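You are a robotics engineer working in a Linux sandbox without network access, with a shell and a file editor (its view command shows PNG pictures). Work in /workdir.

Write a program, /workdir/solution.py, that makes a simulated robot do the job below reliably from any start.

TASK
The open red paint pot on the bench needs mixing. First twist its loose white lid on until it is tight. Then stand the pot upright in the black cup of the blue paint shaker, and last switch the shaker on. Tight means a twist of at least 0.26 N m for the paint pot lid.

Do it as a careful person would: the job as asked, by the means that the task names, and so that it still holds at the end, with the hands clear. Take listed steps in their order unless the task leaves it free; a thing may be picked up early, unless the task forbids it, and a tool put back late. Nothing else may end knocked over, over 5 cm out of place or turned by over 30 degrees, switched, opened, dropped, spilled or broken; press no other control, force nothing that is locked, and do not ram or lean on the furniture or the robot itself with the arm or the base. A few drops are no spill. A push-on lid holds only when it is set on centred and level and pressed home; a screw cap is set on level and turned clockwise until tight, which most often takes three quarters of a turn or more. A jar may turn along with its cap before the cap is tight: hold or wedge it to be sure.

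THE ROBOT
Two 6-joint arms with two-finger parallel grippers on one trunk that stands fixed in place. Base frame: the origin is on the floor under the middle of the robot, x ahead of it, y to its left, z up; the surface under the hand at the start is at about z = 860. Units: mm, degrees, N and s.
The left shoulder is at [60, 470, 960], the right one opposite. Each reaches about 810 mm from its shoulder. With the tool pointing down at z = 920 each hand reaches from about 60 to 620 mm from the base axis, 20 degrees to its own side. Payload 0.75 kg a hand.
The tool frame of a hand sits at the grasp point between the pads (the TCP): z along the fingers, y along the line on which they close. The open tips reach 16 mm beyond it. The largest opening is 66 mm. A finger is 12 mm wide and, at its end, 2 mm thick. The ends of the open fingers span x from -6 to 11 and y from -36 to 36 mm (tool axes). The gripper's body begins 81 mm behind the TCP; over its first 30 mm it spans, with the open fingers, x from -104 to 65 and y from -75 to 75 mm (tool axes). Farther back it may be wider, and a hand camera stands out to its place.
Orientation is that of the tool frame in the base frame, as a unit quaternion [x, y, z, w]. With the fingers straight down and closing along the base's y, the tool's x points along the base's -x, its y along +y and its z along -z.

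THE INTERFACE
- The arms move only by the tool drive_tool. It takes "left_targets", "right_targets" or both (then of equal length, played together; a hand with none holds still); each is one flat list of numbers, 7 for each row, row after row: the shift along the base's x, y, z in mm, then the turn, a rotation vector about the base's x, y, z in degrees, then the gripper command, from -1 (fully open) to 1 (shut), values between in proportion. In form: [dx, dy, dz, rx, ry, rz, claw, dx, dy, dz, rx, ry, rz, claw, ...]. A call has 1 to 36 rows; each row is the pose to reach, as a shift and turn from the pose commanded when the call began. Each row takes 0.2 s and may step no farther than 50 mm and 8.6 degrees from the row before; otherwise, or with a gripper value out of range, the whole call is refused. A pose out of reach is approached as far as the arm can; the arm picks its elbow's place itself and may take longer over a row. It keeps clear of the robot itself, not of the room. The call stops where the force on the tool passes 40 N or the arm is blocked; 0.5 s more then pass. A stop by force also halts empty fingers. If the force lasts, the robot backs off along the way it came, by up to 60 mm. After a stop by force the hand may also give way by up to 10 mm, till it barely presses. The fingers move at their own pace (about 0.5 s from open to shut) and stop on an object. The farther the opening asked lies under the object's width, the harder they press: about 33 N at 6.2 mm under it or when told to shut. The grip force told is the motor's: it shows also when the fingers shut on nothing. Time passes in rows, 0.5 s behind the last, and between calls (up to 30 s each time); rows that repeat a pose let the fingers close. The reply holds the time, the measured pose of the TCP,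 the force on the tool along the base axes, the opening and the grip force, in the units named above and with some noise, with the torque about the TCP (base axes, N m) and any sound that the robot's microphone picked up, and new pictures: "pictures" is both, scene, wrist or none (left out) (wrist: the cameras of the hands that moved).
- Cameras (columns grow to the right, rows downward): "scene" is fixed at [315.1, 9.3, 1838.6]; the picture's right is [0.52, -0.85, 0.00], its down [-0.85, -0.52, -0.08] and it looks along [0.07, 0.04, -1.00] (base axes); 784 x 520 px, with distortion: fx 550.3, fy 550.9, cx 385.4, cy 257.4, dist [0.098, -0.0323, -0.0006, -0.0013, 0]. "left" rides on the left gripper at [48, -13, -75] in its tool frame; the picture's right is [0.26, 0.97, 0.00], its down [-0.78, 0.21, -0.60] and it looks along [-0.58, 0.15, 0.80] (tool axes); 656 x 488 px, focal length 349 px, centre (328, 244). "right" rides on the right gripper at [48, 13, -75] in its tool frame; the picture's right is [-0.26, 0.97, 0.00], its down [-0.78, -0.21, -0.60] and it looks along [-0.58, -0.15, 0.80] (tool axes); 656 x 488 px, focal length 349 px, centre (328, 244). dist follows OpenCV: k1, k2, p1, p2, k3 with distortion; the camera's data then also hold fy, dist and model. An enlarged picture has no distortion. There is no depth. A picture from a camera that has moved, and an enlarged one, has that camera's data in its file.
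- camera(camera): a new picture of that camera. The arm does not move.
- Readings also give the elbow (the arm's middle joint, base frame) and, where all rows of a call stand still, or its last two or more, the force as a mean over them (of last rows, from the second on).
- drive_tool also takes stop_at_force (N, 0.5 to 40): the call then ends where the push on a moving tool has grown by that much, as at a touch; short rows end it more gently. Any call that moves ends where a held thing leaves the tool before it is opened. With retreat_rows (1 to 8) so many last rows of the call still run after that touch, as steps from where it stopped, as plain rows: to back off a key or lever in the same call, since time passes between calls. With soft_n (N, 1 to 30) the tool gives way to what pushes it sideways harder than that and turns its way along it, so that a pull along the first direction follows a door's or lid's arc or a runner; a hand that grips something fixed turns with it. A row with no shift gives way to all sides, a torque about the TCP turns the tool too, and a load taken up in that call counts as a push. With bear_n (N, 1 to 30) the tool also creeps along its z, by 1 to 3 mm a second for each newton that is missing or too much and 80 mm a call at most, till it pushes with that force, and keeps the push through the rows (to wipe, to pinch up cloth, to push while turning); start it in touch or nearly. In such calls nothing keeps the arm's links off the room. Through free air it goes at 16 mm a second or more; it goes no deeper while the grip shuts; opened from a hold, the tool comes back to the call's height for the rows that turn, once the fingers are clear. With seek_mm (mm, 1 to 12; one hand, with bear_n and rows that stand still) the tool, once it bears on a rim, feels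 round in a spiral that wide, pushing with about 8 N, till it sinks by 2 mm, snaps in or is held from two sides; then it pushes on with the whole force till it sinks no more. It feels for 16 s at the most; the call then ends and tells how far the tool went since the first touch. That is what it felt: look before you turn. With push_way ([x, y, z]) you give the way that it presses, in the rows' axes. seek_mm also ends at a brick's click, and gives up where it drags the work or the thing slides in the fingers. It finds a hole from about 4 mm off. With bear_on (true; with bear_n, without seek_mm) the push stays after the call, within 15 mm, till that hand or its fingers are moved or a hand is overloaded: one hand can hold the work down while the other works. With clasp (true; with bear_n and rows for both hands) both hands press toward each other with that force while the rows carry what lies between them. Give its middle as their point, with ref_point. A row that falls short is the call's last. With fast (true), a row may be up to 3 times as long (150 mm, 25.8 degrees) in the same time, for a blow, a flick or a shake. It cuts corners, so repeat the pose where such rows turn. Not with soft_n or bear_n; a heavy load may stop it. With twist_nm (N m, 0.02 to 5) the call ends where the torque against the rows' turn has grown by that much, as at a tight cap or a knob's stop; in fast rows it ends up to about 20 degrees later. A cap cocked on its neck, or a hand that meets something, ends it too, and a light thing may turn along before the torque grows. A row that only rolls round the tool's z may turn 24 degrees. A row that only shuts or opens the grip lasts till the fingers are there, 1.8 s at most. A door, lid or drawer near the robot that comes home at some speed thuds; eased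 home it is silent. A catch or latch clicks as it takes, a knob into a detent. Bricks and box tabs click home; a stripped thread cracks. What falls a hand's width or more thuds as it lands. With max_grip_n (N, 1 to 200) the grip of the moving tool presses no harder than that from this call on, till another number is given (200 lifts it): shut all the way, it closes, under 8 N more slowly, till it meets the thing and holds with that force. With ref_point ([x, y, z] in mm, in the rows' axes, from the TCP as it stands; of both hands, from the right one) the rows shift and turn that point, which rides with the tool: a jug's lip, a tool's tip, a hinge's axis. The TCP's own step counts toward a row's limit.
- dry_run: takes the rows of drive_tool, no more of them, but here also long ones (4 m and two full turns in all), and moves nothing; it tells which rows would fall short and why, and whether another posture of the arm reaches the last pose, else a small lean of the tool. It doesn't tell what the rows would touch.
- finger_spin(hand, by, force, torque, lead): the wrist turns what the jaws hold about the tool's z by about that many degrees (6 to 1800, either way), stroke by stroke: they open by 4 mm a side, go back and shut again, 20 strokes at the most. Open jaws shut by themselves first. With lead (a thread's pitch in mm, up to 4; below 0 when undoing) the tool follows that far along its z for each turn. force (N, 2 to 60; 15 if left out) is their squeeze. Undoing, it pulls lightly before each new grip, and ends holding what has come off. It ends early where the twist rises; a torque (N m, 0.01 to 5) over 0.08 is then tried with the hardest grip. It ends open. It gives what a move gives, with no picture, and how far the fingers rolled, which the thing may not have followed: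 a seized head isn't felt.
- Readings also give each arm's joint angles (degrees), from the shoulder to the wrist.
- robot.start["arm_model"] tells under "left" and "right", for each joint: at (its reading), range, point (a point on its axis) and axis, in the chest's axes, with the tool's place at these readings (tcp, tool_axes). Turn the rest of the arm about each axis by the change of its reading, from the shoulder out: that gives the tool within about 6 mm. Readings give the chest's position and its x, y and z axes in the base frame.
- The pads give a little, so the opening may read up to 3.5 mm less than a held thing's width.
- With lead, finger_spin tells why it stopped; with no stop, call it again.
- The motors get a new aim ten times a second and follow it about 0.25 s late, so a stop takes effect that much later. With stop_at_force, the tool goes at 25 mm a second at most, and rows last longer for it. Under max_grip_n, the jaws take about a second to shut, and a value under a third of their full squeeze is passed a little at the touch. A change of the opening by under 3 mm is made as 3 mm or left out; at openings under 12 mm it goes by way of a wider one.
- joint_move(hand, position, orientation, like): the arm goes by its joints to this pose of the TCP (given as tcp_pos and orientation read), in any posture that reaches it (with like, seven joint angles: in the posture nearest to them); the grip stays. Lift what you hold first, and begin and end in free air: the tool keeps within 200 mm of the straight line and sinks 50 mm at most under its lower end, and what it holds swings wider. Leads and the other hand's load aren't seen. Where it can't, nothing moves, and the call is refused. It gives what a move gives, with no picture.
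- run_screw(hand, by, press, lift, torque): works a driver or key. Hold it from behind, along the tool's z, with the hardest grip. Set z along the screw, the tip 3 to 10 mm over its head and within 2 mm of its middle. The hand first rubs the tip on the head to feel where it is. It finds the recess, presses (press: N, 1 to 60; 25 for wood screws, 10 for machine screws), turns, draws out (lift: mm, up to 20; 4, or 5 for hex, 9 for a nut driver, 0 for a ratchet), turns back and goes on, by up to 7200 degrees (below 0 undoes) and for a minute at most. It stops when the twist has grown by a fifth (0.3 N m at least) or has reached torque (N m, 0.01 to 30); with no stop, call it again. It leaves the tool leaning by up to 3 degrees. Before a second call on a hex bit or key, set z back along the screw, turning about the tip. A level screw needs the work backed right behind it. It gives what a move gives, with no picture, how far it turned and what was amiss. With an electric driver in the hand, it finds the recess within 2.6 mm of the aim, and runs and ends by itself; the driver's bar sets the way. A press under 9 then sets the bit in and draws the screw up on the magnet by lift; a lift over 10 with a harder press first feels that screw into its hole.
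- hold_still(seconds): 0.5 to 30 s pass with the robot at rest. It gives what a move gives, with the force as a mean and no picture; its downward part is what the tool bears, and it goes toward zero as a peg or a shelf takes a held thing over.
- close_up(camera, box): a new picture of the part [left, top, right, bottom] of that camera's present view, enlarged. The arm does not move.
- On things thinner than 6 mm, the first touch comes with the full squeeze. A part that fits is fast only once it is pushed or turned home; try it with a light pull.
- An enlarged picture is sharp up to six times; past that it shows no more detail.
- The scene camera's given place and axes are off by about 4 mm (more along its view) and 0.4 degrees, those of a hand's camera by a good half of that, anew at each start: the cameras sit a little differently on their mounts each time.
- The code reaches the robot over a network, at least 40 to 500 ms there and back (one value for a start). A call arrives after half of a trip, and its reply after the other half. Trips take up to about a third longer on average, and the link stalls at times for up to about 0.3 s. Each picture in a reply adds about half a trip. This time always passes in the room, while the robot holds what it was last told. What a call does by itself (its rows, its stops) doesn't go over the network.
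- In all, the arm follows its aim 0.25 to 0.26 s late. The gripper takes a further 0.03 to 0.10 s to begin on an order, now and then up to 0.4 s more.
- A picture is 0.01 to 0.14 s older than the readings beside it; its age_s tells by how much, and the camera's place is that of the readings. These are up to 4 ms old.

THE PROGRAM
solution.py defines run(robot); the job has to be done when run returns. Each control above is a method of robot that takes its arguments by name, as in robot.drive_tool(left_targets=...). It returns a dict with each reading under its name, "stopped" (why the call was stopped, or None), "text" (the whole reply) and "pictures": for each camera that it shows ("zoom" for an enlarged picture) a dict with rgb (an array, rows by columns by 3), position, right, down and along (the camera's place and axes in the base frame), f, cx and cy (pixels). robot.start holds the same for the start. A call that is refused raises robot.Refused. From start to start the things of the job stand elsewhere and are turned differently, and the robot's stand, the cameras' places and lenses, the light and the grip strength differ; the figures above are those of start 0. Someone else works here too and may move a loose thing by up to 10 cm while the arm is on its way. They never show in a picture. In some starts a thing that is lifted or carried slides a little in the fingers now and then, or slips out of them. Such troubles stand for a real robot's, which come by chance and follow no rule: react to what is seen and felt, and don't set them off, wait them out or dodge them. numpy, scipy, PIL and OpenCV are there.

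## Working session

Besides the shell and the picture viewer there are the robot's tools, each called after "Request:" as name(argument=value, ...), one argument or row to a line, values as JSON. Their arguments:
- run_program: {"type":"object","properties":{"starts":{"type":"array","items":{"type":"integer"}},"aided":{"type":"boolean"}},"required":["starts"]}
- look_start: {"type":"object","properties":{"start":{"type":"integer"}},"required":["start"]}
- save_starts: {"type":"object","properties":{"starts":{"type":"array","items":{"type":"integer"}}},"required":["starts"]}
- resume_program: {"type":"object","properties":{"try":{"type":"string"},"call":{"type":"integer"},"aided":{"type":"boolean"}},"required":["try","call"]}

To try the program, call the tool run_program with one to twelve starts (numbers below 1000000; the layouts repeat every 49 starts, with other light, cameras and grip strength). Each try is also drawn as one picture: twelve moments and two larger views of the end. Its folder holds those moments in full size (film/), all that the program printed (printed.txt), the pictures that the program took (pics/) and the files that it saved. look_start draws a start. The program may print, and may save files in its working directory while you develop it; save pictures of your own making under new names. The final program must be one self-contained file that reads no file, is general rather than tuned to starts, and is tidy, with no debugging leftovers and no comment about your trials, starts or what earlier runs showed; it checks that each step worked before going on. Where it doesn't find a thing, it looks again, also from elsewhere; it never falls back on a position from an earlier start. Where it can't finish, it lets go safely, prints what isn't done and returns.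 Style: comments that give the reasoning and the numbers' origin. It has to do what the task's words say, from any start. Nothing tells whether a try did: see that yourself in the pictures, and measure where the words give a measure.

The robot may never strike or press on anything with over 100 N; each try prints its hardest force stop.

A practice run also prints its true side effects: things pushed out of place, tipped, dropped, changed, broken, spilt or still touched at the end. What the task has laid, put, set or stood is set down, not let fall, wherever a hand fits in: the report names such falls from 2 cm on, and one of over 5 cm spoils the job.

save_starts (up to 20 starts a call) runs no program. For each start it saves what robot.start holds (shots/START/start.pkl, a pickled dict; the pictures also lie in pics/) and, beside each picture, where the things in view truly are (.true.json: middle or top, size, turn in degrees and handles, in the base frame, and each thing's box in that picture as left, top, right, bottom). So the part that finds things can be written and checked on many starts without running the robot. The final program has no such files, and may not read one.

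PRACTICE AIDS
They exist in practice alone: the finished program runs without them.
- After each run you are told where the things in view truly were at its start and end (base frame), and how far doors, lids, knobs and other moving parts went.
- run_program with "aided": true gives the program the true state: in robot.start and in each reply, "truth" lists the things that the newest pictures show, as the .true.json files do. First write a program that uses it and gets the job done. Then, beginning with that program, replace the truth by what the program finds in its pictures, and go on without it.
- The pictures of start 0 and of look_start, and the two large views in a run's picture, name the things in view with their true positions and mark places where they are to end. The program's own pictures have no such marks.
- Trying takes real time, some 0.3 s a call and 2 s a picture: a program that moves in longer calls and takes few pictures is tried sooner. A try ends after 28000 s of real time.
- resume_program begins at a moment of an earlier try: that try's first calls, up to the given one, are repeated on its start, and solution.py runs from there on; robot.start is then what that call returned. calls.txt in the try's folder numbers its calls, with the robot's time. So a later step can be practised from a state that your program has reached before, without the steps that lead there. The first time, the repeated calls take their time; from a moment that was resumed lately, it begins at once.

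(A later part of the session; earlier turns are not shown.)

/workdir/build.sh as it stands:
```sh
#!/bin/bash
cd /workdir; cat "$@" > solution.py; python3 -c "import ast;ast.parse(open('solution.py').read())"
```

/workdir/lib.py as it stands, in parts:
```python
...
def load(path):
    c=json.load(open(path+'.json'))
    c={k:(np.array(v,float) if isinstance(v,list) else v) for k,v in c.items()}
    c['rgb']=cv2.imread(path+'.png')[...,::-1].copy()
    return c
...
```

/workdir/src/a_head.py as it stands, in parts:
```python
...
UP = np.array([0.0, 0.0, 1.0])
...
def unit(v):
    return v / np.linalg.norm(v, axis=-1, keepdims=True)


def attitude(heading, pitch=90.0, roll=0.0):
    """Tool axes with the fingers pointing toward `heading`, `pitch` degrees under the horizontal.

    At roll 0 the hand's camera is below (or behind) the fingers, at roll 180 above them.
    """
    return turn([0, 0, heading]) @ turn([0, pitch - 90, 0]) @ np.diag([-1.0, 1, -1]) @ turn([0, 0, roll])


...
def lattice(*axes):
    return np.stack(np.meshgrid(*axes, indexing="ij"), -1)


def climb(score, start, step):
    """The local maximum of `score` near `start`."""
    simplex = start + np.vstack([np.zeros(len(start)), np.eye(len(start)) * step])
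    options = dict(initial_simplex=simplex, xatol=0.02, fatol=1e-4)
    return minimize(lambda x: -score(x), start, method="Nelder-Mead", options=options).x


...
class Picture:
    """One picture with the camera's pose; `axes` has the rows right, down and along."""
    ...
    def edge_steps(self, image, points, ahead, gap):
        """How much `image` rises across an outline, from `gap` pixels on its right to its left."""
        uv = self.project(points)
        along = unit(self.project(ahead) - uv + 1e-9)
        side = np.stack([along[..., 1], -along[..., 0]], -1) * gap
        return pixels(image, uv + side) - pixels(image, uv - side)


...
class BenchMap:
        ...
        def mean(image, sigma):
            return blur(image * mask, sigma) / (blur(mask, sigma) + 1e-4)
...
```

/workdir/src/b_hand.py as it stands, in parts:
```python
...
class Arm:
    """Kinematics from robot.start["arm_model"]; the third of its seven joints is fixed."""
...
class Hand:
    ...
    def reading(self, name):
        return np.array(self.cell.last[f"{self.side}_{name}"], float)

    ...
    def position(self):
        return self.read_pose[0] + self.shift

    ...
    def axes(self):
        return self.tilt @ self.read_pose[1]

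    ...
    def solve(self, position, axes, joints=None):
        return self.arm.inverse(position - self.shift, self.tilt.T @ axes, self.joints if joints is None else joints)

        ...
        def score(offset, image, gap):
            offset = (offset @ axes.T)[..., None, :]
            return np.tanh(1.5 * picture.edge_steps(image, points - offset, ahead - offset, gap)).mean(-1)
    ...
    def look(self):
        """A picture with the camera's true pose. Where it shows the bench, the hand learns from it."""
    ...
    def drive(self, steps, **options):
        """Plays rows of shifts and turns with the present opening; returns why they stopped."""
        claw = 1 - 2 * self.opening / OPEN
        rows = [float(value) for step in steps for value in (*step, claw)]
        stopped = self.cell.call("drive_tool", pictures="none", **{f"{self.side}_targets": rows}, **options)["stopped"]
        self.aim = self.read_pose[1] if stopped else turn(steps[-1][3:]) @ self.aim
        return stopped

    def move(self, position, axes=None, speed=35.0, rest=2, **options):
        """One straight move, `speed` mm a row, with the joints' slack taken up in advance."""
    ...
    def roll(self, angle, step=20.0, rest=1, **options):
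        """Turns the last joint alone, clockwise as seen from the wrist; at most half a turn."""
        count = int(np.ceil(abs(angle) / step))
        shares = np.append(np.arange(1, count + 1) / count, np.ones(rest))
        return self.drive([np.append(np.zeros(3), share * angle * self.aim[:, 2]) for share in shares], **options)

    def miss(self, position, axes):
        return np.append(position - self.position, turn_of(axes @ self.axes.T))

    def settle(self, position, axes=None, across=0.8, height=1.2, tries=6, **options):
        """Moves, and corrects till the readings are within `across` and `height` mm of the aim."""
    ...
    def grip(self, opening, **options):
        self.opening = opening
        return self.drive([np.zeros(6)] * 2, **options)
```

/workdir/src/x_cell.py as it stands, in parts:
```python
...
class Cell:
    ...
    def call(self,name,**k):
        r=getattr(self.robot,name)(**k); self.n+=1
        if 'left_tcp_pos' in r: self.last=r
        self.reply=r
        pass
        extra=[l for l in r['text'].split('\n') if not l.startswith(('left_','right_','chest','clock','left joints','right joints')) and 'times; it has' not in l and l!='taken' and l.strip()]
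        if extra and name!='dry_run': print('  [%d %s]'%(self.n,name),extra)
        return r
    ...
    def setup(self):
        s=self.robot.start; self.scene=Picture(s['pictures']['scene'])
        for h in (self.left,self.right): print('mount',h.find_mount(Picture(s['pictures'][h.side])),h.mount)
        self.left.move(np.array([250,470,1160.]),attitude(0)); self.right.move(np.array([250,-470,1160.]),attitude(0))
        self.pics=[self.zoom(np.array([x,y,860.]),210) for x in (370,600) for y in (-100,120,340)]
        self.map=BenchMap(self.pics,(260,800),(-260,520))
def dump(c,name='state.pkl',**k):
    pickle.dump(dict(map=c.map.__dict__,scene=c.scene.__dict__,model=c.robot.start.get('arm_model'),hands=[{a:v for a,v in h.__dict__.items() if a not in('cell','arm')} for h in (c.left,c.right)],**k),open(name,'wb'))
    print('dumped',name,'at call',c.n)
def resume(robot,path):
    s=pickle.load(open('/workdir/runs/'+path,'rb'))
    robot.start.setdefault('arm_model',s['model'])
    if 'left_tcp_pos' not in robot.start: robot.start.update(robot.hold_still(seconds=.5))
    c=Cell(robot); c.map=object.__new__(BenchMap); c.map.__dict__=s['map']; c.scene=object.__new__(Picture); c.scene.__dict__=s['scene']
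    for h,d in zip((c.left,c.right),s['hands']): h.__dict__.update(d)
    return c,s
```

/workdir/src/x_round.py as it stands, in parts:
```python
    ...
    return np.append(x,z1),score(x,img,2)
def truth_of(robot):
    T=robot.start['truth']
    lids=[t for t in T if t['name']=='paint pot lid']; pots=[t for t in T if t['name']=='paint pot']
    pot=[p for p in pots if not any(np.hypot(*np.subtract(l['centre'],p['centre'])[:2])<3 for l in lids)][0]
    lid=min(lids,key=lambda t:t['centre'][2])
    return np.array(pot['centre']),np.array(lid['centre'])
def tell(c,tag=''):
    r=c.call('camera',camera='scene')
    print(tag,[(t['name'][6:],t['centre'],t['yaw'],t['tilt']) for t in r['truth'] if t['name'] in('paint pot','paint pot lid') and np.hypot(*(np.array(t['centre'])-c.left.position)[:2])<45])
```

Request:
run_program(
  starts=[0],
  aided=true,
)

```text
start 0: the program ran to its end; ended at 55 s after 54 calls; force stops 0; side effects: paint/cap is still touched; picture: runs/013_start0/film.png
truly, at the start (base frame, mm): paint pot middle [321.0, 74.0, 882.0], turned -69.0 degrees; paint shaker cup seat top [608.0, 30.0, 930.0], turned -90.0 degrees; paint shaker mode switch middle [530.0, 2.0, 887.0], turned to -0.0 degrees (shut 0.0, open 40.0); paint pot lid middle [332.0, -10.0, 903.0], turned -60.0 degrees; unpainted cat figure middle [350.0, -120.0, 892.0], turned -80.0 degrees; paint pot middle [332.0, -10.0, 882.0], turned -60.0 degrees; unpainted owl figure middle [380.0, 300.0, 894.0], turned -90.0 degrees; paint pot lid middle [397.0, 80.0, 903.0], turned -85.0 degrees; paint pot middle [397.0, 80.0, 882.0], turned -85.0 degrees; paint pot lid middle [450.0, 200.0, 866.0], turned 180.0 degrees; ultrasonic cleaner start key middle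 [546.0, 195.0, 902.0], slid to -0.0 (shut 0.0, open 3.0); plinth middle [370.0, 450.0, 871.0], turned -90.0 degrees; paint shaker cup middle [608.0, 30.0, 933.0], slid to -0.0 (shut 0.0, open 4.0); paint shaker middle [600.0, 30.0, 890.0], turned -90.0 degrees; cleaner tank middle [665.0, 250.0, 955.0], turned -180.0 degrees; ultrasonic cleaner middle [650.0, 250.0, 895.0], turned -90.0 degrees
truly, at the end (base frame, mm): paint pot middle [322.0, 72.0, 946.0], turned -118.0 degrees; paint shaker cup seat top [608.0, 30.0, 930.0], turned -90.0 degrees; paint shaker mode switch middle [530.0, 2.0, 887.0], turned to -0.0 degrees (shut 0.0, open 40.0); paint pot lid middle [321.0, 72.0, 969.0], turned 18.0 degrees; paint pot lid middle [397.0, 80.0, 903.0], turned -85.0 degrees; paint pot lid middle [332.0, -10.0, 903.0], turned -60.0 degrees; paint pot middle [397.0, 80.0, 882.0], turned -85.0 degrees; paint pot middle [332.0, -10.0, 882.0], turned -60.0 degrees; unpainted cat figure middle [350.0, -120.0, 892.0], turned -80.0 degrees; unpainted owl figure middle [380.0, 300.0, 894.0], turned -90.0 degrees; ultrasonic cleaner start key middle [546.0, 195.0, 902.0], slid to -0.0 (shut 0.0, open 3.0); paint shaker cup middle [608.0, 30.0, 933.0], slid to -0.0 (shut 0.0, open 4.0); paint shaker middle [600.0, 30.0, 890.0], turned -90.0 degrees; sponge middle [350.0, -580.0, 876.0]; spray booth fan switch middle [435.0, -495.0, 896.0], turned to -0.0 degrees (shut 0.0, open 40.0); ultrasonic cleaner middle [650.0, 250.0, 895.0], turned -90.0 degrees
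truly, parts that move: paint shaker mode switch turns from 0 (shut) to 40 (open) degrees: -0 at the start, -0 to -0 on the way, -0 at the end; ultrasonic cleaner start key slides from 0 (shut) to 3 (open) mm: -0 at the start, -0 to -0 on the way, -0 at the end; paint shaker cup slides from 0 (shut) to 4 (open) mm: -0 at the start, -0 to -0 on the way, -0 at the end; bench drill quill slides from 0 (shut) to 56 (open) mm: 0 at the start, 0 to 0 on the way, 0 at the end; bench drill chuck turns from 0 (shut) to 360 (open) degrees: -0 at the start, -0 to -0 on the way, -0 at the end; spray booth fan switch turns from 0 (shut) to 40 (open) degrees: -0 at the start, -0 to -0 on the way, -0 at the end; bench drill bit slides from 0 (shut) to 14 (open) mm: -0 at the start, -0 to -0 on the way, -0 at the end; figure bench second top drawer slides from 0 (shut) to 400 (open) mm: 0 at the start, 0 to 0 on the way, 0 at the end
[449.6 198.6 873. ] 0.95721817
grip pos [450.4 198.3 880.4] tilt [ 0.1 -0.3] z [0.005, -0.001, -1.0] J [ 33.3  28.9   0.   83.1   2.7  68.9 -25.5] F [-13.3   9.3  -0.2] T [0.04, 0.08, 0.0] w 28.5
      [('pot lid', [451.0, 200.0, 867.0], -180.0, 0)]
off [ 0.8 -0.6 13.9]
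H -70.0944302190263
pot [321.2  72.9 904. ] 0.95998627 [321.  74. 882.] True
hover pos [322.3  72.1 934.8] tilt [-0.1 -0.1] z [0.001, -0.002, -1.0] J [ 55.1  25.4   0.   78.    2.7  77.5 -14.5] F [-9.6 14.5 -2.7] T [0.0, 0.02, -0.03] w 28.5
      [('pot', [321.0, 74.0, 882.0], -69.0, 0), ('pot lid', [322.0, 73.0, 922.0], 169.0, 0)]
every row is in reach
down pos [322.   71.1 920.2] tilt [-0.3 -0.5] z [0.003, -0.009, -1.0] J [ 55.2  26.    0.   79.8   2.7  74.7 -14.1] F [ 1.1 -1.4 11.3] T [0.3, 0.2, -0.07] w 28.5
      [('pot', [321.0, 73.0, 882.0], -69.0, 2), ('pot lid', [321.0, 72.0, 907.0], 170.0, 7)]
dumped s1.pkl at call 40
turn pos [322.2  70.9 919.7] tilt [ 0.2 -0.6] z [0.008, -0.006, -1.0] J [ 55.4  26.    0.   79.9   2.4  74.5 -51.1] F [ 0.6 -0.3  8.7] T [0.03, 0.11, 0.03] w 28.5
      [('pot', [322.0, 74.0, 883.0], -82.0, 5), ('pot lid', [322.0, 72.0, 907.0], 132.0, 5)]
turn pos [321.1  71.2 919.7] tilt [ 0.4 -0.2] z [0.005, -0.001, -1.0] J [ 55.5  26.1   0.   79.8   2.2  74.9 -89.2] F [-8.6 11.   3.4] T [-0.49, -0.29, 0.08] w 28.5
      [('pot', [322.0, 73.0, 883.0], -87.0, 5), ('pot lid', [320.0, 72.0, 906.0], 94.0, 5)]
turn pos [321.   71.4 919.3] tilt [-0.3 -0.8] z [0.004, 0.009, -1.0] J [  55.6   26.4    0.    79.4    2.1   75.5 -127.1] F [-9.  12.4  2.3] T [-0.48, -0.18, 0.07] w 28.5
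      [('pot', [322.0, 73.0, 883.0], -95.0, 5), ('pot lid', [320.0, 73.0, 906.0], 56.0, 5)]
turn pos [319.7  70.6 919. ] tilt [ 0.  -0.7] z [0.003, 0.009, -1.0] J [  55.8   26.5    0.    79.3    2.1   75.5 -165.1] F [ 0.9 -2.4  7.9] T [0.34, 0.26, 0.02] w 28.5
      [('pot', [321.0, 71.0, 883.0], -118.0, 5), ('pot lid', [319.0, 72.0, 906.0], 18.0, 5)]
lift pos [320.3  71.6 932.8] tilt [ 0.9 -2.1] z [-0.002, 0.03, -1.0] J [  55.8   26.4    0.    76.8    1.7   79.2 -165.1] F [ 1.4  0.1 -9.4] T [-0.43, -0.19, 0.01] w 28.5
      [('pot', [321.0, 73.0, 897.0], -118.0, 4), ('pot lid', [320.0, 74.0, 920.0], 18.0, 4)]
lift pos [321.4  70.1 982.1] tilt [ 0.9 -1.9] z [-0.002, 0.028, -1.0] J [  55.8   25.2    0.    69.2    1.6   88.  -165. ] F [ 0.1 -0.3 -9.4] T [-0.39, -0.17, -0.01] w 28.5
      [('pot', [322.0, 72.0, 946.0], -118.0, 4), ('pot lid', [321.0, 72.0, 969.0], 18.0, 4)]
dumped s2.pkl at call 54
```

```bash
cd /workdir; cat > src/c_round.py <<'EOF'


# --------------------------------------------------------------------------------------------
# Round things
# --------------------------------------------------------------------------------------------

# Sizes in mm, measured in the pictures against the bench.
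LID_RADIUS, LID_HEIGHT = 15.0, 13.0
POT_RADIUS, POT_HEIGHT, BODY_HEIGHT = 16.0, 44.0, 32.0
MOUTH_RADIUS = 10.2                 # where the red paint meets the white neck
LID_RESTS, LID_SEATED = 46.0, 42.7  # the lid's middle over the pot's foot: just set on, and tight


def spokes(axis, count=48, lead=0.0):
    """Unit vectors round an axis, anticlockwise as seen from its tip."""
    first = unit(np.cross(axis, [0.3, 1.0, 0.1]))
    angles = np.linspace(0, 2 * np.pi, count, endpoint=False)[:, None] + lead
    return first * np.cos(angles) + np.cross(axis, first) * np.sin(angles)


def drum_steps(picture, image, middles, radius, height, gap, axis=UP):
    """How much higher `image` is inside than outside, all round the outlines of short cylinders."""
    middles = np.asarray(middles)[..., None, :]
    out = spokes(axis)
    # On the side that faces the camera the outline is the lower rim, elsewhere the upper.
    facing = ((picture.position - middles - radius * out) * out).sum(-1, keepdims=True) > 0
    centres = middles + np.where(facing, -0.5, 0.5) * height * axis
    return picture.edge_steps(image, centres + radius * out, centres + radius * spokes(axis, lead=0.05), gap)


def lid_score(picture, middles, gap=2.0, axis=UP):
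    grey = -np.clip(picture.warm / picture.wood_warmth, 0, 1.1)
    return np.tanh(1.5 * gap * drum_steps(picture, grey, middles, LID_RADIUS, LID_HEIGHT, gap, axis)).mean(-1)


def mouth_score(picture, middles, gap=2.0):
    return np.tanh(gap * drum_steps(picture, np.clip(picture.red, 0, 1.2), middles, MOUTH_RADIUS, 0, gap)).mean(-1)


def fit(score, picture, guess, reach, directions=np.eye(3)[:2]):
    """The best place within `reach` mm of the guess along the given directions, and its score."""
    steps = np.arange(-reach, reach + 0.1, 0.8)
    offsets = lattice(*[steps] * len(directions)).reshape(-1, len(directions))
    best = offsets[score(picture, guess + offsets @ directions).argmax()]
    best = guess + climb(lambda x: score(picture, guess + x @ directions, 1.0), best, 0.5) @ directions
    return best, float(score(picture, best))
EOF
cat > off.py <<'EOF'
import pickle,glob,json,os
for f in ('a_head','b_hand','c_round','d_find'):
    if os.path.exists(f'/workdir/src/{f}.py'): exec(open(f'/workdir/src/{f}.py').read())
np.set_printoptions(precision=2,suppress=True,linewidth=170)
def arms():
    d=pickle.load(open('/workdir/shots/0/start.pkl','rb'))
    return [Arm(d['arm_model'][h],np.array(d['chest position']),d['chest axes']) for h in ('left','right')]
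def loadpic(path):
    path=path[:-4] if path.endswith('.png') else path
    c=json.load(open(path+'.json')); c['rgb']=cv2.imread(path+'.png')[...,::-1].copy(); return Picture(c)
EOF
cat runs/010_start0/pics/034_left.json; python3 - <<'EOF'
exec(open('/workdir/off.py').read())
s=pickle.load(open('runs/010_start0/state.pkl','rb')); mount=s['hands'][0]['mount']; print(mount)
A=np.array([[0.26,0.97,0],[-0.78,0.21,-0.60],[-0.58,0.15,0.80]]); u,_,v=np.linalg.svd(A); A=u@v
for f in ['010_start0/pics/%03d_left'%k for k in (34,36,39,44,46,62)]+[g[5:] for g in sorted(glob.glob('runs/013_start0/pics/*left.png'))[-5:]]:
    p=loadpic('runs/'+f); p.position=mount; p.axes=A
    sc=lambda p,m,gap=2.:lid_score(p,m,gap,np.array([0,0,-1.]))
    print(f,*fit(sc,p,np.array([0,0,12.]),6,np.eye(3)))
EOF
```

```text
{"position": [406.6, 221.4, 956.4], "right": [0.3149, 0.9484, -0.0371], "down": [0.7852, -0.2385, 0.5713], "along": [0.5331, -0.2091, -0.8198], "f": 349.4, "cx": 328.0, "cy": 244.0, "age_s": 0.053}[ 47.18  -7.7  -75.72]
010_start0/pics/034_left [ 0.11  0.47 13.5 ] 0.7796716690063477
010_start0/pics/036_left [ 0.1   0.42 13.67] 0.787850558757782
010_start0/pics/039_left [-0.08  0.5  14.09] 0.7236332893371582
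010_start0/pics/044_left [-0.08  0.47 13.93] 0.7272846698760986
010_start0/pics/046_left [ 0.18  0.33 13.81] 0.6322818398475647
010_start0/pics/062_left [-0.48  0.61 13.72] 0.690330982208252
013_start0/pics/030_left.png [-0.93  0.61 15.8 ] 0.7809598445892334
013_start0/pics/034_left.png [-1.    0.65 15.94] 0.7917599678039551
013_start0/pics/042_left.png [-1.03  0.57 15.76] 0.6463111639022827
013_start0/pics/057_left.png [-1.5   0.63 18.39] 0.5402987599372864
013_start0/pics/060_left.png [-0.69  0.58 15.72] 0.6309191584587097
```

```bash
cd /workdir; python3 - <<'EOF'
s=open('src/c_round.py').read()
s=s.replace("def lid_score(picture, middles, gap=2.0, axis=UP):","def lid_score(picture, middles, gap=2.0, axis=UP, radius=LID_RADIUS):").replace("middles, LID_RADIUS, LID_HEIGHT, gap, axis","middles, radius, LID_HEIGHT, gap, axis")
open('src/c_round.py','w').write(s)
s=open('src/x_round.py').read()
open('src/x_round.py','w').write("\n"+s[s.index("def truth_of"):]+'''
def st(c,t,h=None):
    L=h or c.left
    print(t,'pos',L.position,'z',np.degrees(L.axes[:2,2]),'J',L.joints,'F',L.reading('contact_force'),'T',L.reading('wrist_torque').round(2).tolist(),'w',L.width); tell(c,'     ')
def held(L,p,guess,radius):
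    sc=lambda p,m,gap=2.:lid_score(p,m,gap,-L.axes[:,2],radius)
    m,s=fit(sc,p,L.position+L.axes@guess,3,L.axes.T)
    return L.axes.T@(m-L.position),s
''')
EOF
cat > src/x_exp.py <<'EOF'
def run(robot):
    c=Cell(robot); L,R=c.left,c.right
    pot,lid=truth_of(robot)
    c.setup()
    D=attitude(-60)
    L.opening=46
    L.move(lid+[0,0,110],D); L.look(); L.move(lid+[0,0,60],D); p=L.look()
    g,sc=fit(lid_score,p,np.r_[lid[:2],866.5],12); print('lid',g,sc,lid)
    L.settle(np.r_[g[:2],900],D); p=L.look(); g,sc=fit(lid_score,p,g,6); print('lid',g,sc)
    L.settle(np.r_[g[:2],876.5],D,speed=8,height=.8); L.grip(0); st(c,'grip')
    p=L.look(); g,sc=fit(lid_score,p,g,4)
    x=climb(lambda x:lid_score(p,g+[x[0],x[1],0],1.,UP,x[2]),np.array([0,0,15.]),.3); g=g+[x[0],x[1],0]; rad=x[2]
    off=L.axes.T@(g-L.position); print('off',off,rad,L.fresh,held(L,p,off,rad))
    L.move(L.position+[0,0,90]); 
    H=-15-L.solve(pot+[0,0,60],attitude(0))[0][0]; D=attitude(H); print('H',H)
    L.move(np.r_[pot[:2],965]+D[:,0]*-12,D); p=L.look(); L.settle(np.r_[pot[:2],965]+D[:,0]*-12,D); p=L.look(); m,sc=fit(mouth_score,p,np.r_[pot[:2],904],12); print('pot',m,sc,pot,L.fresh,held(L,p,off,rad))
    aim=np.r_[m[:2],906]-D@off
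    L.settle(aim+[0,0,18],D,speed=15); p=L.look(); print(held(L,p,off,rad)); st(c,'hover')
    dump(c,'s1.pkl',pot=m,off=off,rad=rad,D=D)
    L.settle(aim+[0,0,7],D,across=.4,height=1,speed=5); p=L.look(); print(held(L,p,off,rad),L.miss(aim,D)); st(c,'low')
    for z in (3,0,-3):
        L.drive([[0,0,-2,0,0,0],[0,0,-3.5,0,0,0],[0,0,-3.5,0,0,0]]); p=L.look(); print(held(L,p,off,rad),L.miss(aim,D)); st(c,'down')
    for i in range(4):
        L.roll(38,step=12); st(c,'turn')
    L.move(L.position+[0,0,25],D,speed=6); st(c,'lift'); L.look()
    L.move(L.position+[0,0,50],D); st(c,'lift'); L.look()
    dump(c,'s2.pkl',pot=m,off=off,rad=rad,D=D)
EOF
cat > bx.sh <<'EOF'
#!/bin/bash
cd /workdir; ./build.sh src/a_head.py src/b_hand.py src/c_round.py src/x_cell.py src/x_round.py ${1:-src/x_exp.py}
EOF
chmod +x bx.sh; ./bx.sh
```

```text
(no output)
```

Request:
run_program(
  starts=[0],
  aided=true,
)

```text
start 0: the program ran to its end; ended at 63 s after 65 calls; force stops 0; side effects: paint/cap is still touched; picture: runs/014_start0/film.png
truly, at the start (base frame, mm): paint pot middle [321.0, 74.0, 882.0], turned -69.0 degrees; paint shaker cup seat top [608.0, 30.0, 930.0], turned -90.0 degrees; paint shaker mode switch middle [530.0, 2.0, 887.0], turned to -0.0 degrees (shut 0.0, open 40.0); paint pot lid middle [332.0, -10.0, 903.0], turned -60.0 degrees; unpainted cat figure middle [350.0, -120.0, 892.0], turned -80.0 degrees; paint pot middle [332.0, -10.0, 882.0], turned -60.0 degrees; unpainted owl figure middle [380.0, 300.0, 894.0], turned -90.0 degrees; paint pot lid middle [397.0, 80.0, 903.0], turned -85.0 degrees; paint pot middle [397.0, 80.0, 882.0], turned -85.0 degrees; paint pot lid middle [450.0, 200.0, 866.0], turned 180.0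 degrees; ultrasonic cleaner start key middle [546.0, 195.0, 902.0], slid to -0.0 (shut 0.0, open 3.0); plinth middle [370.0, 450.0, 871.0], turned -90.0 degrees; paint shaker cup middle [608.0, 30.0, 933.0], slid to -0.0 (shut 0.0, open 4.0); paint shaker middle [600.0, 30.0, 890.0], turned -90.0 degrees; cleaner tank middle [665.0, 250.0, 955.0], turned -180.0 degrees; ultrasonic cleaner middle [650.0, 250.0, 895.0], turned -90.0 degrees
truly, at the end (base frame, mm): paint pot middle [324.0, 74.0, 945.0], turned 31.0 degrees; paint shaker cup seat top [608.0, 30.0, 930.0], turned -90.0 degrees; paint shaker mode switch middle [530.0, 2.0, 887.0], turned to -0.0 degrees (shut 0.0, open 40.0); paint pot lid middle [324.0, 73.0, 968.0], turned 166.0 degrees; paint pot lid middle [397.0, 80.0, 903.0], turned -85.0 degrees; paint pot lid middle [332.0, -10.0, 903.0], turned -60.0 degrees; paint pot middle [397.0, 80.0, 882.0], turned -85.0 degrees; paint pot middle [332.0, -10.0, 882.0], turned -60.0 degrees; unpainted cat figure middle [350.0, -120.0, 892.0], turned -80.0 degrees; unpainted owl figure middle [380.0, 300.0, 894.0], turned -90.0 degrees; ultrasonic cleaner start key middle [546.0, 195.0, 902.0], slid to -0.0 (shut 0.0, open 3.0); paint shaker cup middle [608.0, 30.0, 933.0], slid to -0.0 (shut 0.0, open 4.0); paint shaker middle [600.0, 30.0, 890.0], turned -90.0 degrees; sponge middle [350.0, -580.0, 876.0]; spray booth fan switch middle [435.0, -495.0, 896.0], turned to -0.0 degrees (shut 0.0, open 40.0); ultrasonic cleaner middle [650.0, 250.0, 895.0], turned -90.0 degrees
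truly, parts that move: paint shaker mode switch turns from 0 (shut) to 40 (open) degrees: -0 at the start, -0 to -0 on the way, -0 at the end; ultrasonic cleaner start key slides from 0 (shut) to 3 (open) mm: -0 at the start, -0 to -0 on the way, -0 at the end; paint shaker cup slides from 0 (shut) to 4 (open) mm: -0 at the start, -0 to -0 on the way, -0 at the end; bench drill quill slides from 0 (shut) to 56 (open) mm: 0 at the start, 0 to 0 on the way, 0 at the end; bench drill chuck turns from 0 (shut) to 360 (open) degrees: -0 at the start, -0 to -0 on the way, -0 at the end; spray booth fan switch turns from 0 (shut) to 40 (open) degrees: -0 at the start, -0 to -0 on the way, -0 at the end; bench drill bit slides from 0 (shut) to 14 (open) mm: -0 at the start, -0 to -0 on the way, -0 at the end; figure bench second top drawer slides from 0 (shut) to 400 (open) mm: 0 at the start, 0 to 0 on the way, 0 at the end
2.6  75.7 -14.1] F [-9.  11.2 -1.7] T [-0.24, -0.25, -0.03] w 28.4
      [('pot', [321.0, 74.0, 882.0], -69.0, 0), ('pot lid', [321.0, 74.0, 910.0], 165.0, 1)]
(array([ 0.3,  0.4, 15.1]), 0.788691520690918) [-0.3  0.1 -6.9  0.3 -0.1 -0.1]
down pos [321.3  72.7 924.5] z [-0.1 -0.3] J [ 55.2  25.7   0.   79.6   2.6  75.6 -14.1] F [-1.4 -0.8  5.8] T [0.4, 0.23, -0.1] w 28.4
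      [('pot', [321.0, 74.0, 882.0], -69.0, 0), ('pot lid', [321.0, 74.0, 910.0], 165.0, 1)]
(array([ 0.4,  0.3, 15.1]), 0.7835480570793152) [-1.2  0.8 -5.   0.4  0.2 -0.1]
down pos [322.2  71.9 922.6] z [ 0.2 -0.4] J [ 55.1  25.9   0.   79.6   2.6  75.2 -14.1] F [ 0.8 -1.9  6. ] T [0.42, 0.19, -0.05] w 28.4
      [('pot', [322.0, 74.0, 882.0], -69.0, 0), ('pot lid', [322.0, 73.0, 908.0], 165.0, 2)]
(array([ 0.5,  0.3, 15.2]), 0.7835438251495361) [-1.6  1.3 -3.1  0.6  0.2 -0.1]
down pos [322.6  71.4 920.7] z [ 0.2 -0.6] J [ 55.1  26.    0.   79.9   2.7  74.7 -14.1] F [ 2.4 -3.7  9.5] T [0.49, 0.2, -0.04] w 28.4
      [('pot', [323.0, 72.0, 882.0], -68.0, 1), ('pot lid', [323.0, 73.0, 906.0], 165.0, 1)]
turn pos [321.7  71.  920.5] z [-0.1 -0.6] J [ 55.1  26.    0.   79.9   2.9  74.7 -51.7] F [-8.9 11.2  3.9] T [-0.25, -0.19, 0.06] w 28.4
      [('pot', [321.0, 72.0, 882.0], -88.0, 0), ('pot lid', [321.0, 73.0, 906.0], 128.0, 0)]
turn pos [321.5  71.1 920.1] z [-0.4 -0.3] J [ 55.1  26.2   0.   79.7   2.9  75.  -89.6] F [-4.3  6.8  6.3] T [-0.04, -0.01, 0.09] w 28.4
      [('pot', [321.0, 73.0, 882.0], -95.0, 0), ('pot lid', [321.0, 73.0, 905.0], 90.0, 0)]
turn pos [321.1  71.3 919.5] z [-0.1 -0. ] J [  55.3   26.3    0.    79.6    2.6   75.2 -127.6] F [-7.9  9.9  4.6] T [0.06, 0.03, 0.05] w 28.4
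      [('pot', [321.0, 73.0, 882.0], -102.0, 0), ('pot lid', [321.0, 73.0, 905.0], 51.0, 0)]
turn pos [322.   71.2 919.2] z [0.3 0.2] J [  55.4   26.4    0.    79.5    2.2   75.2 -165.2] F [-5.1  6.6  4.2] T [-0.18, 0.06, 0.07] w 28.4
      [('pot', [322.0, 73.0, 882.0], -121.0, 0), ('pot lid', [322.0, 73.0, 905.0], 14.0, 0)]
lift pos [321.5  73.  933.2] z [-0.9  0.2] J [ 54.9  25.8   0.   77.7   3.2  78.2 -15.1] F [ 4.4 -7.5 -5.9] T [0.12, -0.05, -0.08] w 28.4
      [('pot', [321.0, 75.0, 896.0], 30.0, 1), ('pot lid', [321.0, 75.0, 919.0], 164.0, 1)]
lift pos [324.1  71.9 982.3] z [0.  0.3] J [ 55.1  24.4   0.   70.4   2.3  86.5 -13.6] F [-0.8  1.1 -9. ] T [-0.44, -0.19, 0.0] w 28.4
      [('pot', [324.0, 74.0, 945.0], 31.0, 0), ('pot lid', [324.0, 73.0, 968.0], 166.0, 0)]
dumped s2.pkl at call 65
```

```bash
cd /workdir; head -22 $(ls -d runs/* | tail -1)/printed.txt | cut -c1-220
```

```text
mount 0.93761295 [ 47.2  -7.7 -75.7]
mount 0.9189696 [ 50.9  14.2 -76.4]
lid [449.6 198.5 866.5] 0.9705384373664856 [450. 200. 866.]
lid [449.5 198.7 866.5] 0.9533106684684753
grip pos [450.3 198.4 877.7] z [0.  0.1] J [ 33.3  29.3   0.   83.    2.7  69.  -25.6] F [-3.8  2.4 -0.4] T [-0.24, -0.32, 0.08] w 28.5
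      [('pot lid', [451.0, 200.0, 867.0], 180.0, 0)]
off [-0.1  0.2 11.6] 14.725728482704543 True (array([-0. ,  0.2, 11.6]), 0.8203662037849426)
H -70.15429209594797
pot [321.2  72.8 904. ] 0.8799207806587219 [321.  74. 882.] True (array([ 0.2,  0.6, 15.4]), 0.7714172005653381)
(array([ 0.6,  0.2, 14.7]), 0.6493950486183167)
hover pos [321.1  73.  935.2] z [-0.3 -0.3] J [ 55.   25.1   0.   78.4   3.   77.4 -14.9] F [-7.5  9.8 -5.4] T [-0.4, -0.25, 0.02] w 28.4
      [('pot', [321.0, 74.0, 882.0], -69.0, 0), ('pot lid', [321.0, 74.0, 921.0], 165.0, 2)]
dumped s1.pkl at call 37
(array([ 0.4,  0.4, 15.2]), 0.7946941256523132) [ 0.  -0.1 -7.4  0.3 -0.1 -0.1]
low pos [320.9  72.8 925. ] z [-0.1 -0.3] J [ 55.2  25.6   0.   79.6   2.6  75.7 -14.1] F [-9.  11.2 -1.7] T [-0.24, -0.25, -0.03] w 28.4
      [('pot', [321.0, 74.0, 882.0], -69.0, 0), ('pot lid', [321.0, 74.0, 910.0], 165.0, 1)]
(array([ 0.3,  0.4, 15.1]), 0.788691520690918) [-0.3  0.1 -6.9  0.3 -0.1 -0.1]
down pos [321.3  72.7 924.5] z [-0.1 -0.3] J [ 55.2  25.7   0.   79.6   2.6  75.6 -14.1] F [-1.4 -0.8  5.8] T [0.4, 0.23, -0.1] w 28.4
      [('pot', [321.0, 74.0, 882.0], -69.0, 0), ('pot lid', [321.0, 74.0, 910.0], 165.0, 1)]
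(array([ 0.4,  0.3, 15.1]), 0.7835480570793152) [-1.2  0.8 -5.   0.4  0.2 -0.1]
down pos [322.2  71.9 922.6] z [ 0.2 -0.4] J [ 55.1  25.9   0.   79.6   2.6  75.2 -14.1] F [ 0.8 -1.9  6. ] T [0.42, 0.19, -0.05] w 28.4
      [('pot', [322.0, 74.0, 882.0], -69.0, 0), ('pot lid', [322.0, 73.0, 908.0], 165.0, 2)]
```

```bash
cd /workdir; cat > src/x_exp.py <<'EOF'
def run(robot):
    c,s=resume(robot,'014_start0/s1.pkl'); L=c.left; m=s['pot']; off=s['off']; rad=s['rad']; D=s['D']
    def t(tag):
        r=c.call('camera',camera='scene')
        print(tag,'z',round(L.position[2],1),[(t['centre'],t['tilt']) for t in r['truth'] if t['name'] in('paint pot','paint pot lid') and np.hypot(*(np.array(t['centre'])-L.position)[:2])<35])
    for d in ((0,1),(0,-1.5),(1,0),(-1,0),(0,2.5),(-2,0),(2,0),(3,0)):
        L.move(np.r_[m[:2],965]+D[:,0]*-12,D); p=L.look(); m,sc=fit(mouth_score,p,m,12); off,_=held(L,p,off+[0,0,1],rad)
        print('offset',d,'held',off,sc)
        aim=np.r_[m[:2],906]-D@off+D[:,:2]@d
        L.settle(aim+[0,0,18],D,speed=15); L.look()
        L.settle(aim+[0,0,8],D,across=.4,height=1,speed=5); t('  low')
        L.move(aim+[0,0,-1],D,speed=3); t('  down'); print('   ',L.axes.T@L.miss(aim,D)[:3])
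        L.move(aim+[0,0,-2],D,speed=3); t('  down')
        L.move(aim+[0,0,20],D,speed=5); t('  up')
EOF
./bx.sh
```

```text
(no output)
```

Request:
resume_program(
  try="014_start0",
  call=37,
  aided=true,
)

```text
start 0: the program ran to its end; ended at 186 s after 152 calls; force stops 0; side effects: paint/cap is still touched; picture: runs/015_start0/film.png
truly, at the start (base frame, mm): paint pot middle [321.0, 74.0, 882.0], turned -69.0 degrees; paint shaker cup seat top [608.0, 30.0, 930.0], turned -90.0 degrees; paint shaker mode switch middle [530.0, 2.0, 887.0], turned to -0.0 degrees (shut 0.0, open 40.0); paint pot lid middle [332.0, -10.0, 903.0], turned -60.0 degrees; unpainted cat figure middle [350.0, -120.0, 892.0], turned -80.0 degrees; paint pot middle [332.0, -10.0, 882.0], turned -60.0 degrees; unpainted owl figure middle [380.0, 300.0, 894.0], turned -90.0 degrees; paint pot lid middle [397.0, 80.0, 903.0], turned -85.0 degrees; paint pot middle [397.0, 80.0, 882.0], turned -85.0 degrees; paint pot lid middle [450.0, 200.0, 866.0], turned 180.0 degrees; ultrasonic cleaner start key middle [546.0, 195.0, 902.0], slid to -0.0 (shut 0.0, open 3.0); plinth middle [370.0, 450.0, 871.0], turned -90.0 degrees; paint shaker cup middle [608.0, 30.0, 933.0], slid to -0.0 (shut 0.0, open 4.0); paint shaker middle [600.0, 30.0, 890.0], turned -90.0 degrees; cleaner tank middle [665.0, 250.0, 955.0], turned -180.0 degrees; ultrasonic cleaner middle [650.0, 250.0, 895.0], turned -90.0 degrees
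truly, at the end (base frame, mm): paint pot middle [370.0, 24.0, 911.0], turned -70.0 degrees; paint shaker cup seat top [608.0, 30.0, 930.0], turned -90.0 degrees; paint shaker mode switch middle [530.0, 2.0, 887.0], turned to -0.0 degrees (shut 0.0, open 40.0); paint pot lid middle [370.0, 24.0, 935.0], turned 164.0 degrees; paint pot lid middle [332.0, -10.0, 903.0], turned -60.0 degrees; paint pot lid middle [397.0, 80.0, 903.0], turned -85.0 degrees; paint pot middle [332.0, -10.0, 882.0], turned -60.0 degrees; paint pot middle [397.0, 80.0, 882.0], turned -85.0 degrees; unpainted cat figure middle [350.0, -120.0, 892.0], turned -80.0 degrees; paint shaker middle [600.0, 30.0, 890.0], turned -90.0 degrees; paint shaker cup middle [608.0, 30.0, 933.0], slid to -0.0 (shut 0.0, open 4.0); ultrasonic cleaner start key middle [546.0, 195.0, 902.0], slid to -0.0 (shut 0.0, open 3.0); unpainted owl figure middle [380.0, 300.0, 894.0], turned -90.0 degrees; figure bench second top drawer middle [484.0, -117.0, 692.0], slid to 0.0 (shut 0.0, open 400.0); sponge middle [350.0, -580.0, 876.0]; spray booth fan switch middle [435.0, -495.0, 896.0], turned to -0.0 degrees (shut 0.0, open 40.0)
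truly, parts that move: paint shaker mode switch turns from 0 (shut) to 40 (open) degrees: -0 at the start, -0 to -0 on the way, -0 at the end; ultrasonic cleaner start key slides from 0 (shut) to 3 (open) mm: -0 at the start, -0 to -0 on the way, -0 at the end; paint shaker cup slides from 0 (shut) to 4 (open) mm: -0 at the start, -0 to -0 on the way, -0 at the end; bench drill quill slides from 0 (shut) to 56 (open) mm: 0 at the start, 0 to 0 on the way, 0 at the end; bench drill chuck turns from 0 (shut) to 360 (open) degrees: -0 at the start, -0 to -0 on the way, -0 at the end; spray booth fan switch turns from 0 (shut) to 40 (open) degrees: -0 at the start, -0 to -0 on the way, -0 at the end; figure bench second top drawer slides from 0 (shut) to 400 (open) mm: 0 at the start, 0 to 0 on the way, 0 at the end
, 73.0, 919.0], 0)]
offset (0, -1.5) held [ 0.3  0.4 15.7] 0.22940988838672638
  low z 929.2 [([325.0, 65.0, 891.0], 0), ([325.0, 65.0, 915.0], 0)]
  down z 920.6 [([324.0, 65.0, 882.0], 0), ([324.0, 65.0, 906.0], 0)]
    [ 0.4  0.4 -1.1]
  down z 920.3 [([324.0, 65.0, 882.0], 0), ([324.0, 65.0, 906.0], 0)]
  up z 936.1 [([326.0, 65.0, 898.0], 0), ([326.0, 65.0, 922.0], 0)]
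offset (1, 0) held [ 0.3  0.4 15.2] 0.21962624788284302
  low z 928.5 [([331.0, 60.0, 890.0], 1), ([331.0, 61.0, 914.0], 1)]
  down z 920.4 [([332.0, 62.0, 882.0], 0), ([332.0, 62.0, 906.0], 0)]
    [-0.7 -1.  -0.8]
  down z 920.3 [([332.0, 60.0, 882.0], 0), ([332.0, 60.0, 906.0], 0)]
  up z 932.9 [([332.0, 61.0, 894.0], 1), ([332.0, 61.0, 918.0], 1)]
offset (-1, 0) held [ 0.5  0.1 15.1] 0.24962912499904633
  low z 927.9 [([341.0, 52.0, 890.0], 0), ([341.0, 51.0, 914.0], 0)]
  down z 920.1 [([339.0, 52.0, 882.0], 0), ([339.0, 52.0, 906.0], 0)]
    [-0.7  0.  -1. ]
  down z 919.9 [([339.0, 51.0, 882.0], 0), ([339.0, 51.0, 906.0], 0)]
  up z 934.7 [([339.0, 50.0, 897.0], 1), ([339.0, 50.0, 921.0], 1)]
offset (0, 2.5) held [ 0.6  0.1 15. ] 0.24375025928020477
  low z 928.1 [([348.0, 46.0, 890.0], 0), ([348.0, 46.0, 914.0], 0)]
  down z 922.1 [([349.0, 45.0, 884.0], 0), ([349.0, 45.0, 908.0], 0)]
    [ 1.  -1.4  1.1]
  down z 920.1 [([349.0, 46.0, 882.0], 0), ([349.0, 46.0, 906.0], 0)]
  up z 933.2 [([345.0, 45.0, 895.0], 1), ([345.0, 45.0, 919.0], 1)]
offset (-2, 0) held [ 0.4  0.3 15.3] 0.26628801226615906
  low z 928.5 [([355.0, 37.0, 890.0], 0), ([355.0, 37.0, 914.0], 0)]
  down z 922.7 [([353.0, 38.0, 884.0], 0), ([353.0, 38.0, 908.0], 0)]
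    [-2.   1.5  1.4]
  down z 922.5 [([356.0, 36.0, 884.0], 0), ([356.0, 36.0, 908.0], 0)]
  up z 942.7 [([357.0, 34.0, 904.0], 0), ([357.0, 34.0, 928.0], 0)]
offset (2, 0) held [ 0.3  0.2 15.1] 0.2726304829120636
  low z 931.8 [([362.0, 33.0, 894.0], 0), ([362.0, 33.0, 918.0], 0)]
  down z 921.5 [([360.0, 33.0, 883.0], 0), ([360.0, 33.0, 907.0], 0)]
    [0.4 0.4 0.4]
  down z 920.0 [([360.0, 33.0, 882.0], 0), ([360.0, 33.0, 906.0], 0)]
  up z 931.5 [([359.0, 35.0, 893.0], 1), ([359.0, 35.0, 917.0], 1)]
offset (3, 0) held [ 0.4  0.3 15.2] 0.2820487320423126
  low z 926.4 [([369.0, 27.0, 889.0], 0), ([369.0, 27.0, 913.0], 0)]
  down z 920.1 [([369.0, 26.0, 882.0], 0), ([369.0, 26.0, 906.0], 0)]
    [ 0.5 -0.5 -1.1]
  down z 920.0 [([368.0, 27.0, 882.0], 0), ([368.0, 27.0, 906.0], 0)]
  up z 948.2 [([370.0, 24.0, 911.0], 1), ([370.0, 24.0, 935.0], 1)]
```

```bash
cd /workdir; cat $(ls -d runs/* | tail -1)/printed.txt | cut -c1-220
```

```text
offset (0, 1) held [ 0.4  0.3 15.2] 0.9633632302284241
  low z 928.3 [([321.0, 74.0, 882.0], 0), ([322.0, 75.0, 914.0], 1)]
  down z 920.5 [([322.0, 74.0, 882.0], 1), ([322.0, 75.0, 906.0], 1)]
    [-0.5 -0.6 -0.7]
  down z 920.6 [([322.0, 74.0, 882.0], 1), ([322.0, 75.0, 906.0], 1)]
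  up z 933.5 [([319.0, 74.0, 895.0], 0), ([319.0, 73.0, 919.0], 0)]
offset (0, -1.5) held [ 0.3  0.4 15.7] 0.22940988838672638
  low z 929.2 [([325.0, 65.0, 891.0], 0), ([325.0, 65.0, 915.0], 0)]
  down z 920.6 [([324.0, 65.0, 882.0], 0), ([324.0, 65.0, 906.0], 0)]
    [ 0.4  0.4 -1.1]
  down z 920.3 [([324.0, 65.0, 882.0], 0), ([324.0, 65.0, 906.0], 0)]
  up z 936.1 [([326.0, 65.0, 898.0], 0), ([326.0, 65.0, 922.0], 0)]
offset (1, 0) held [ 0.3  0.4 15.2] 0.21962624788284302
  low z 928.5 [([331.0, 60.0, 890.0], 1), ([331.0, 61.0, 914.0], 1)]
  down z 920.4 [([332.0, 62.0, 882.0], 0), ([332.0, 62.0, 906.0], 0)]
    [-0.7 -1.  -0.8]
  down z 920.3 [([332.0, 60.0, 882.0], 0), ([332.0, 60.0, 906.0], 0)]
  up z 932.9 [([332.0, 61.0, 894.0], 1), ([332.0, 61.0, 918.0], 1)]
offset (-1, 0) held [ 0.5  0.1 15.1] 0.24962912499904633
  low z 927.9 [([341.0, 52.0, 890.0], 0), ([341.0, 51.0, 914.0], 0)]
  down z 920.1 [([339.0, 52.0, 882.0], 0), ([339.0, 52.0, 906.0], 0)]
    [-0.7  0.  -1. ]
  down z 919.9 [([339.0, 51.0, 882.0], 0), ([339.0, 51.0, 906.0], 0)]
  up z 934.7 [([339.0, 50.0, 897.0], 1), ([339.0, 50.0, 921.0], 1)]
offset (0, 2.5) held [ 0.6  0.1 15. ] 0.24375025928020477
  low z 928.1 [([348.0, 46.0, 890.0], 0), ([348.0, 46.0, 914.0], 0)]
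  down z 922.1 [([349.0, 45.0, 884.0], 0), ([349.0, 45.0, 908.0], 0)]
    [ 1.  -1.4  1.1]
  down z 920.1 [([349.0, 46.0, 882.0], 0), ([349.0, 46.0, 906.0], 0)]
  up z 933.2 [([345.0, 45.0, 895.0], 1), ([345.0, 45.0, 919.0], 1)]
offset (-2, 0) held [ 0.4  0.3 15.3] 0.26628801226615906
  low z 928.5 [([355.0, 37.0, 890.0], 0), ([355.0, 37.0, 914.0], 0)]
  down z 922.7 [([353.0, 38.0, 884.0], 0), ([353.0, 38.0, 908.0], 0)]
    [-2.   1.5  1.4]
  down z 922.5 [([356.0, 36.0, 884.0], 0), ([356.0, 36.0, 908.0], 0)]
  up z 942.7 [([357.0, 34.0, 904.0], 0), ([357.0, 34.0, 928.0], 0)]
offset (2, 0) held [ 0.3  0.2 15.1] 0.2726304829120636
  low z 931.8 [([362.0, 33.0, 894.0], 0), ([362.0, 33.0, 918.0], 0)]
  down z 921.5 [([360.0, 33.0, 883.0], 0), ([360.0, 33.0, 907.0], 0)]
    [0.4 0.4 0.4]
  down z 920.0 [([360.0, 33.0, 882.0], 0), ([360.0, 33.0, 906.0], 0)]
  up z 931.5 [([359.0, 35.0, 893.0], 1), ([359.0, 35.0, 917.0], 1)]
offset (3, 0) held [ 0.4  0.3 15.2] 0.2820487320423126
  low z 926.4 [([369.0, 27.0, 889.0], 0), ([369.0, 27.0, 913.0], 0)]
  down z 920.1 [([369.0, 26.0, 882.0], 0), ([369.0, 26.0, 906.0], 0)]
    [ 0.5 -0.5 -1.1]
  down z 920.0 [([368.0, 27.0, 882.0], 0), ([368.0, 27.0, 906.0], 0)]
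  up z 948.2 [([370.0, 24.0, 911.0], 1), ([370.0, 24.0, 935.0], 1)]
```

```bash
cd /workdir; cat > src/x_exp.py <<'EOF'
def run(robot):
    c,s=resume(robot,'014_start0/s1.pkl'); L=c.left; m=s['pot']; off=s['off']; rad=s['rad']; D=s['D']
    def t(tag):
        r=c.call('camera',camera='scene')
        print(tag,'z',round(L.position[2],1),[(t['centre'],t['tilt'],t['yaw']) for t in r['truth'] if t['name'] in('paint pot','paint pot lid') and np.hypot(*(np.array(t['centre'])-L.position)[:2])<35])
    for d in ((0,2),(-2,0),(2,0),(0,-3),(3,0),(-3,0)):
        L.move(np.r_[m[:2],965]+D[:,0]*-12,D); p=L.look(); m,sc=fit(mouth_score,p,m,12); off,_=held(L,p,off+[0,0,1],rad)
        print('offset',d,'held',off,sc)
        if sc<.6: break
        aim=np.r_[m[:2],906]-D@off+D[:,:2]@d
        L.settle(aim+[0,0,18],D,speed=15); L.look()
        L.settle(aim+[0,0,8],D,across=.4,height=1,speed=5); t('  low')
        L.move(aim+[0,0,-1],D,speed=3); t('  down'); print('   ',L.axes.T@L.miss(aim,D)[:3])
        L.move(aim+[0,0,-2],D,speed=3); t('  down')
        L.roll(-60); t('  back')
        L.move(aim+[0,0,20],speed=5); t('  up')
EOF
./bx.sh
```

```text
(no output)
```

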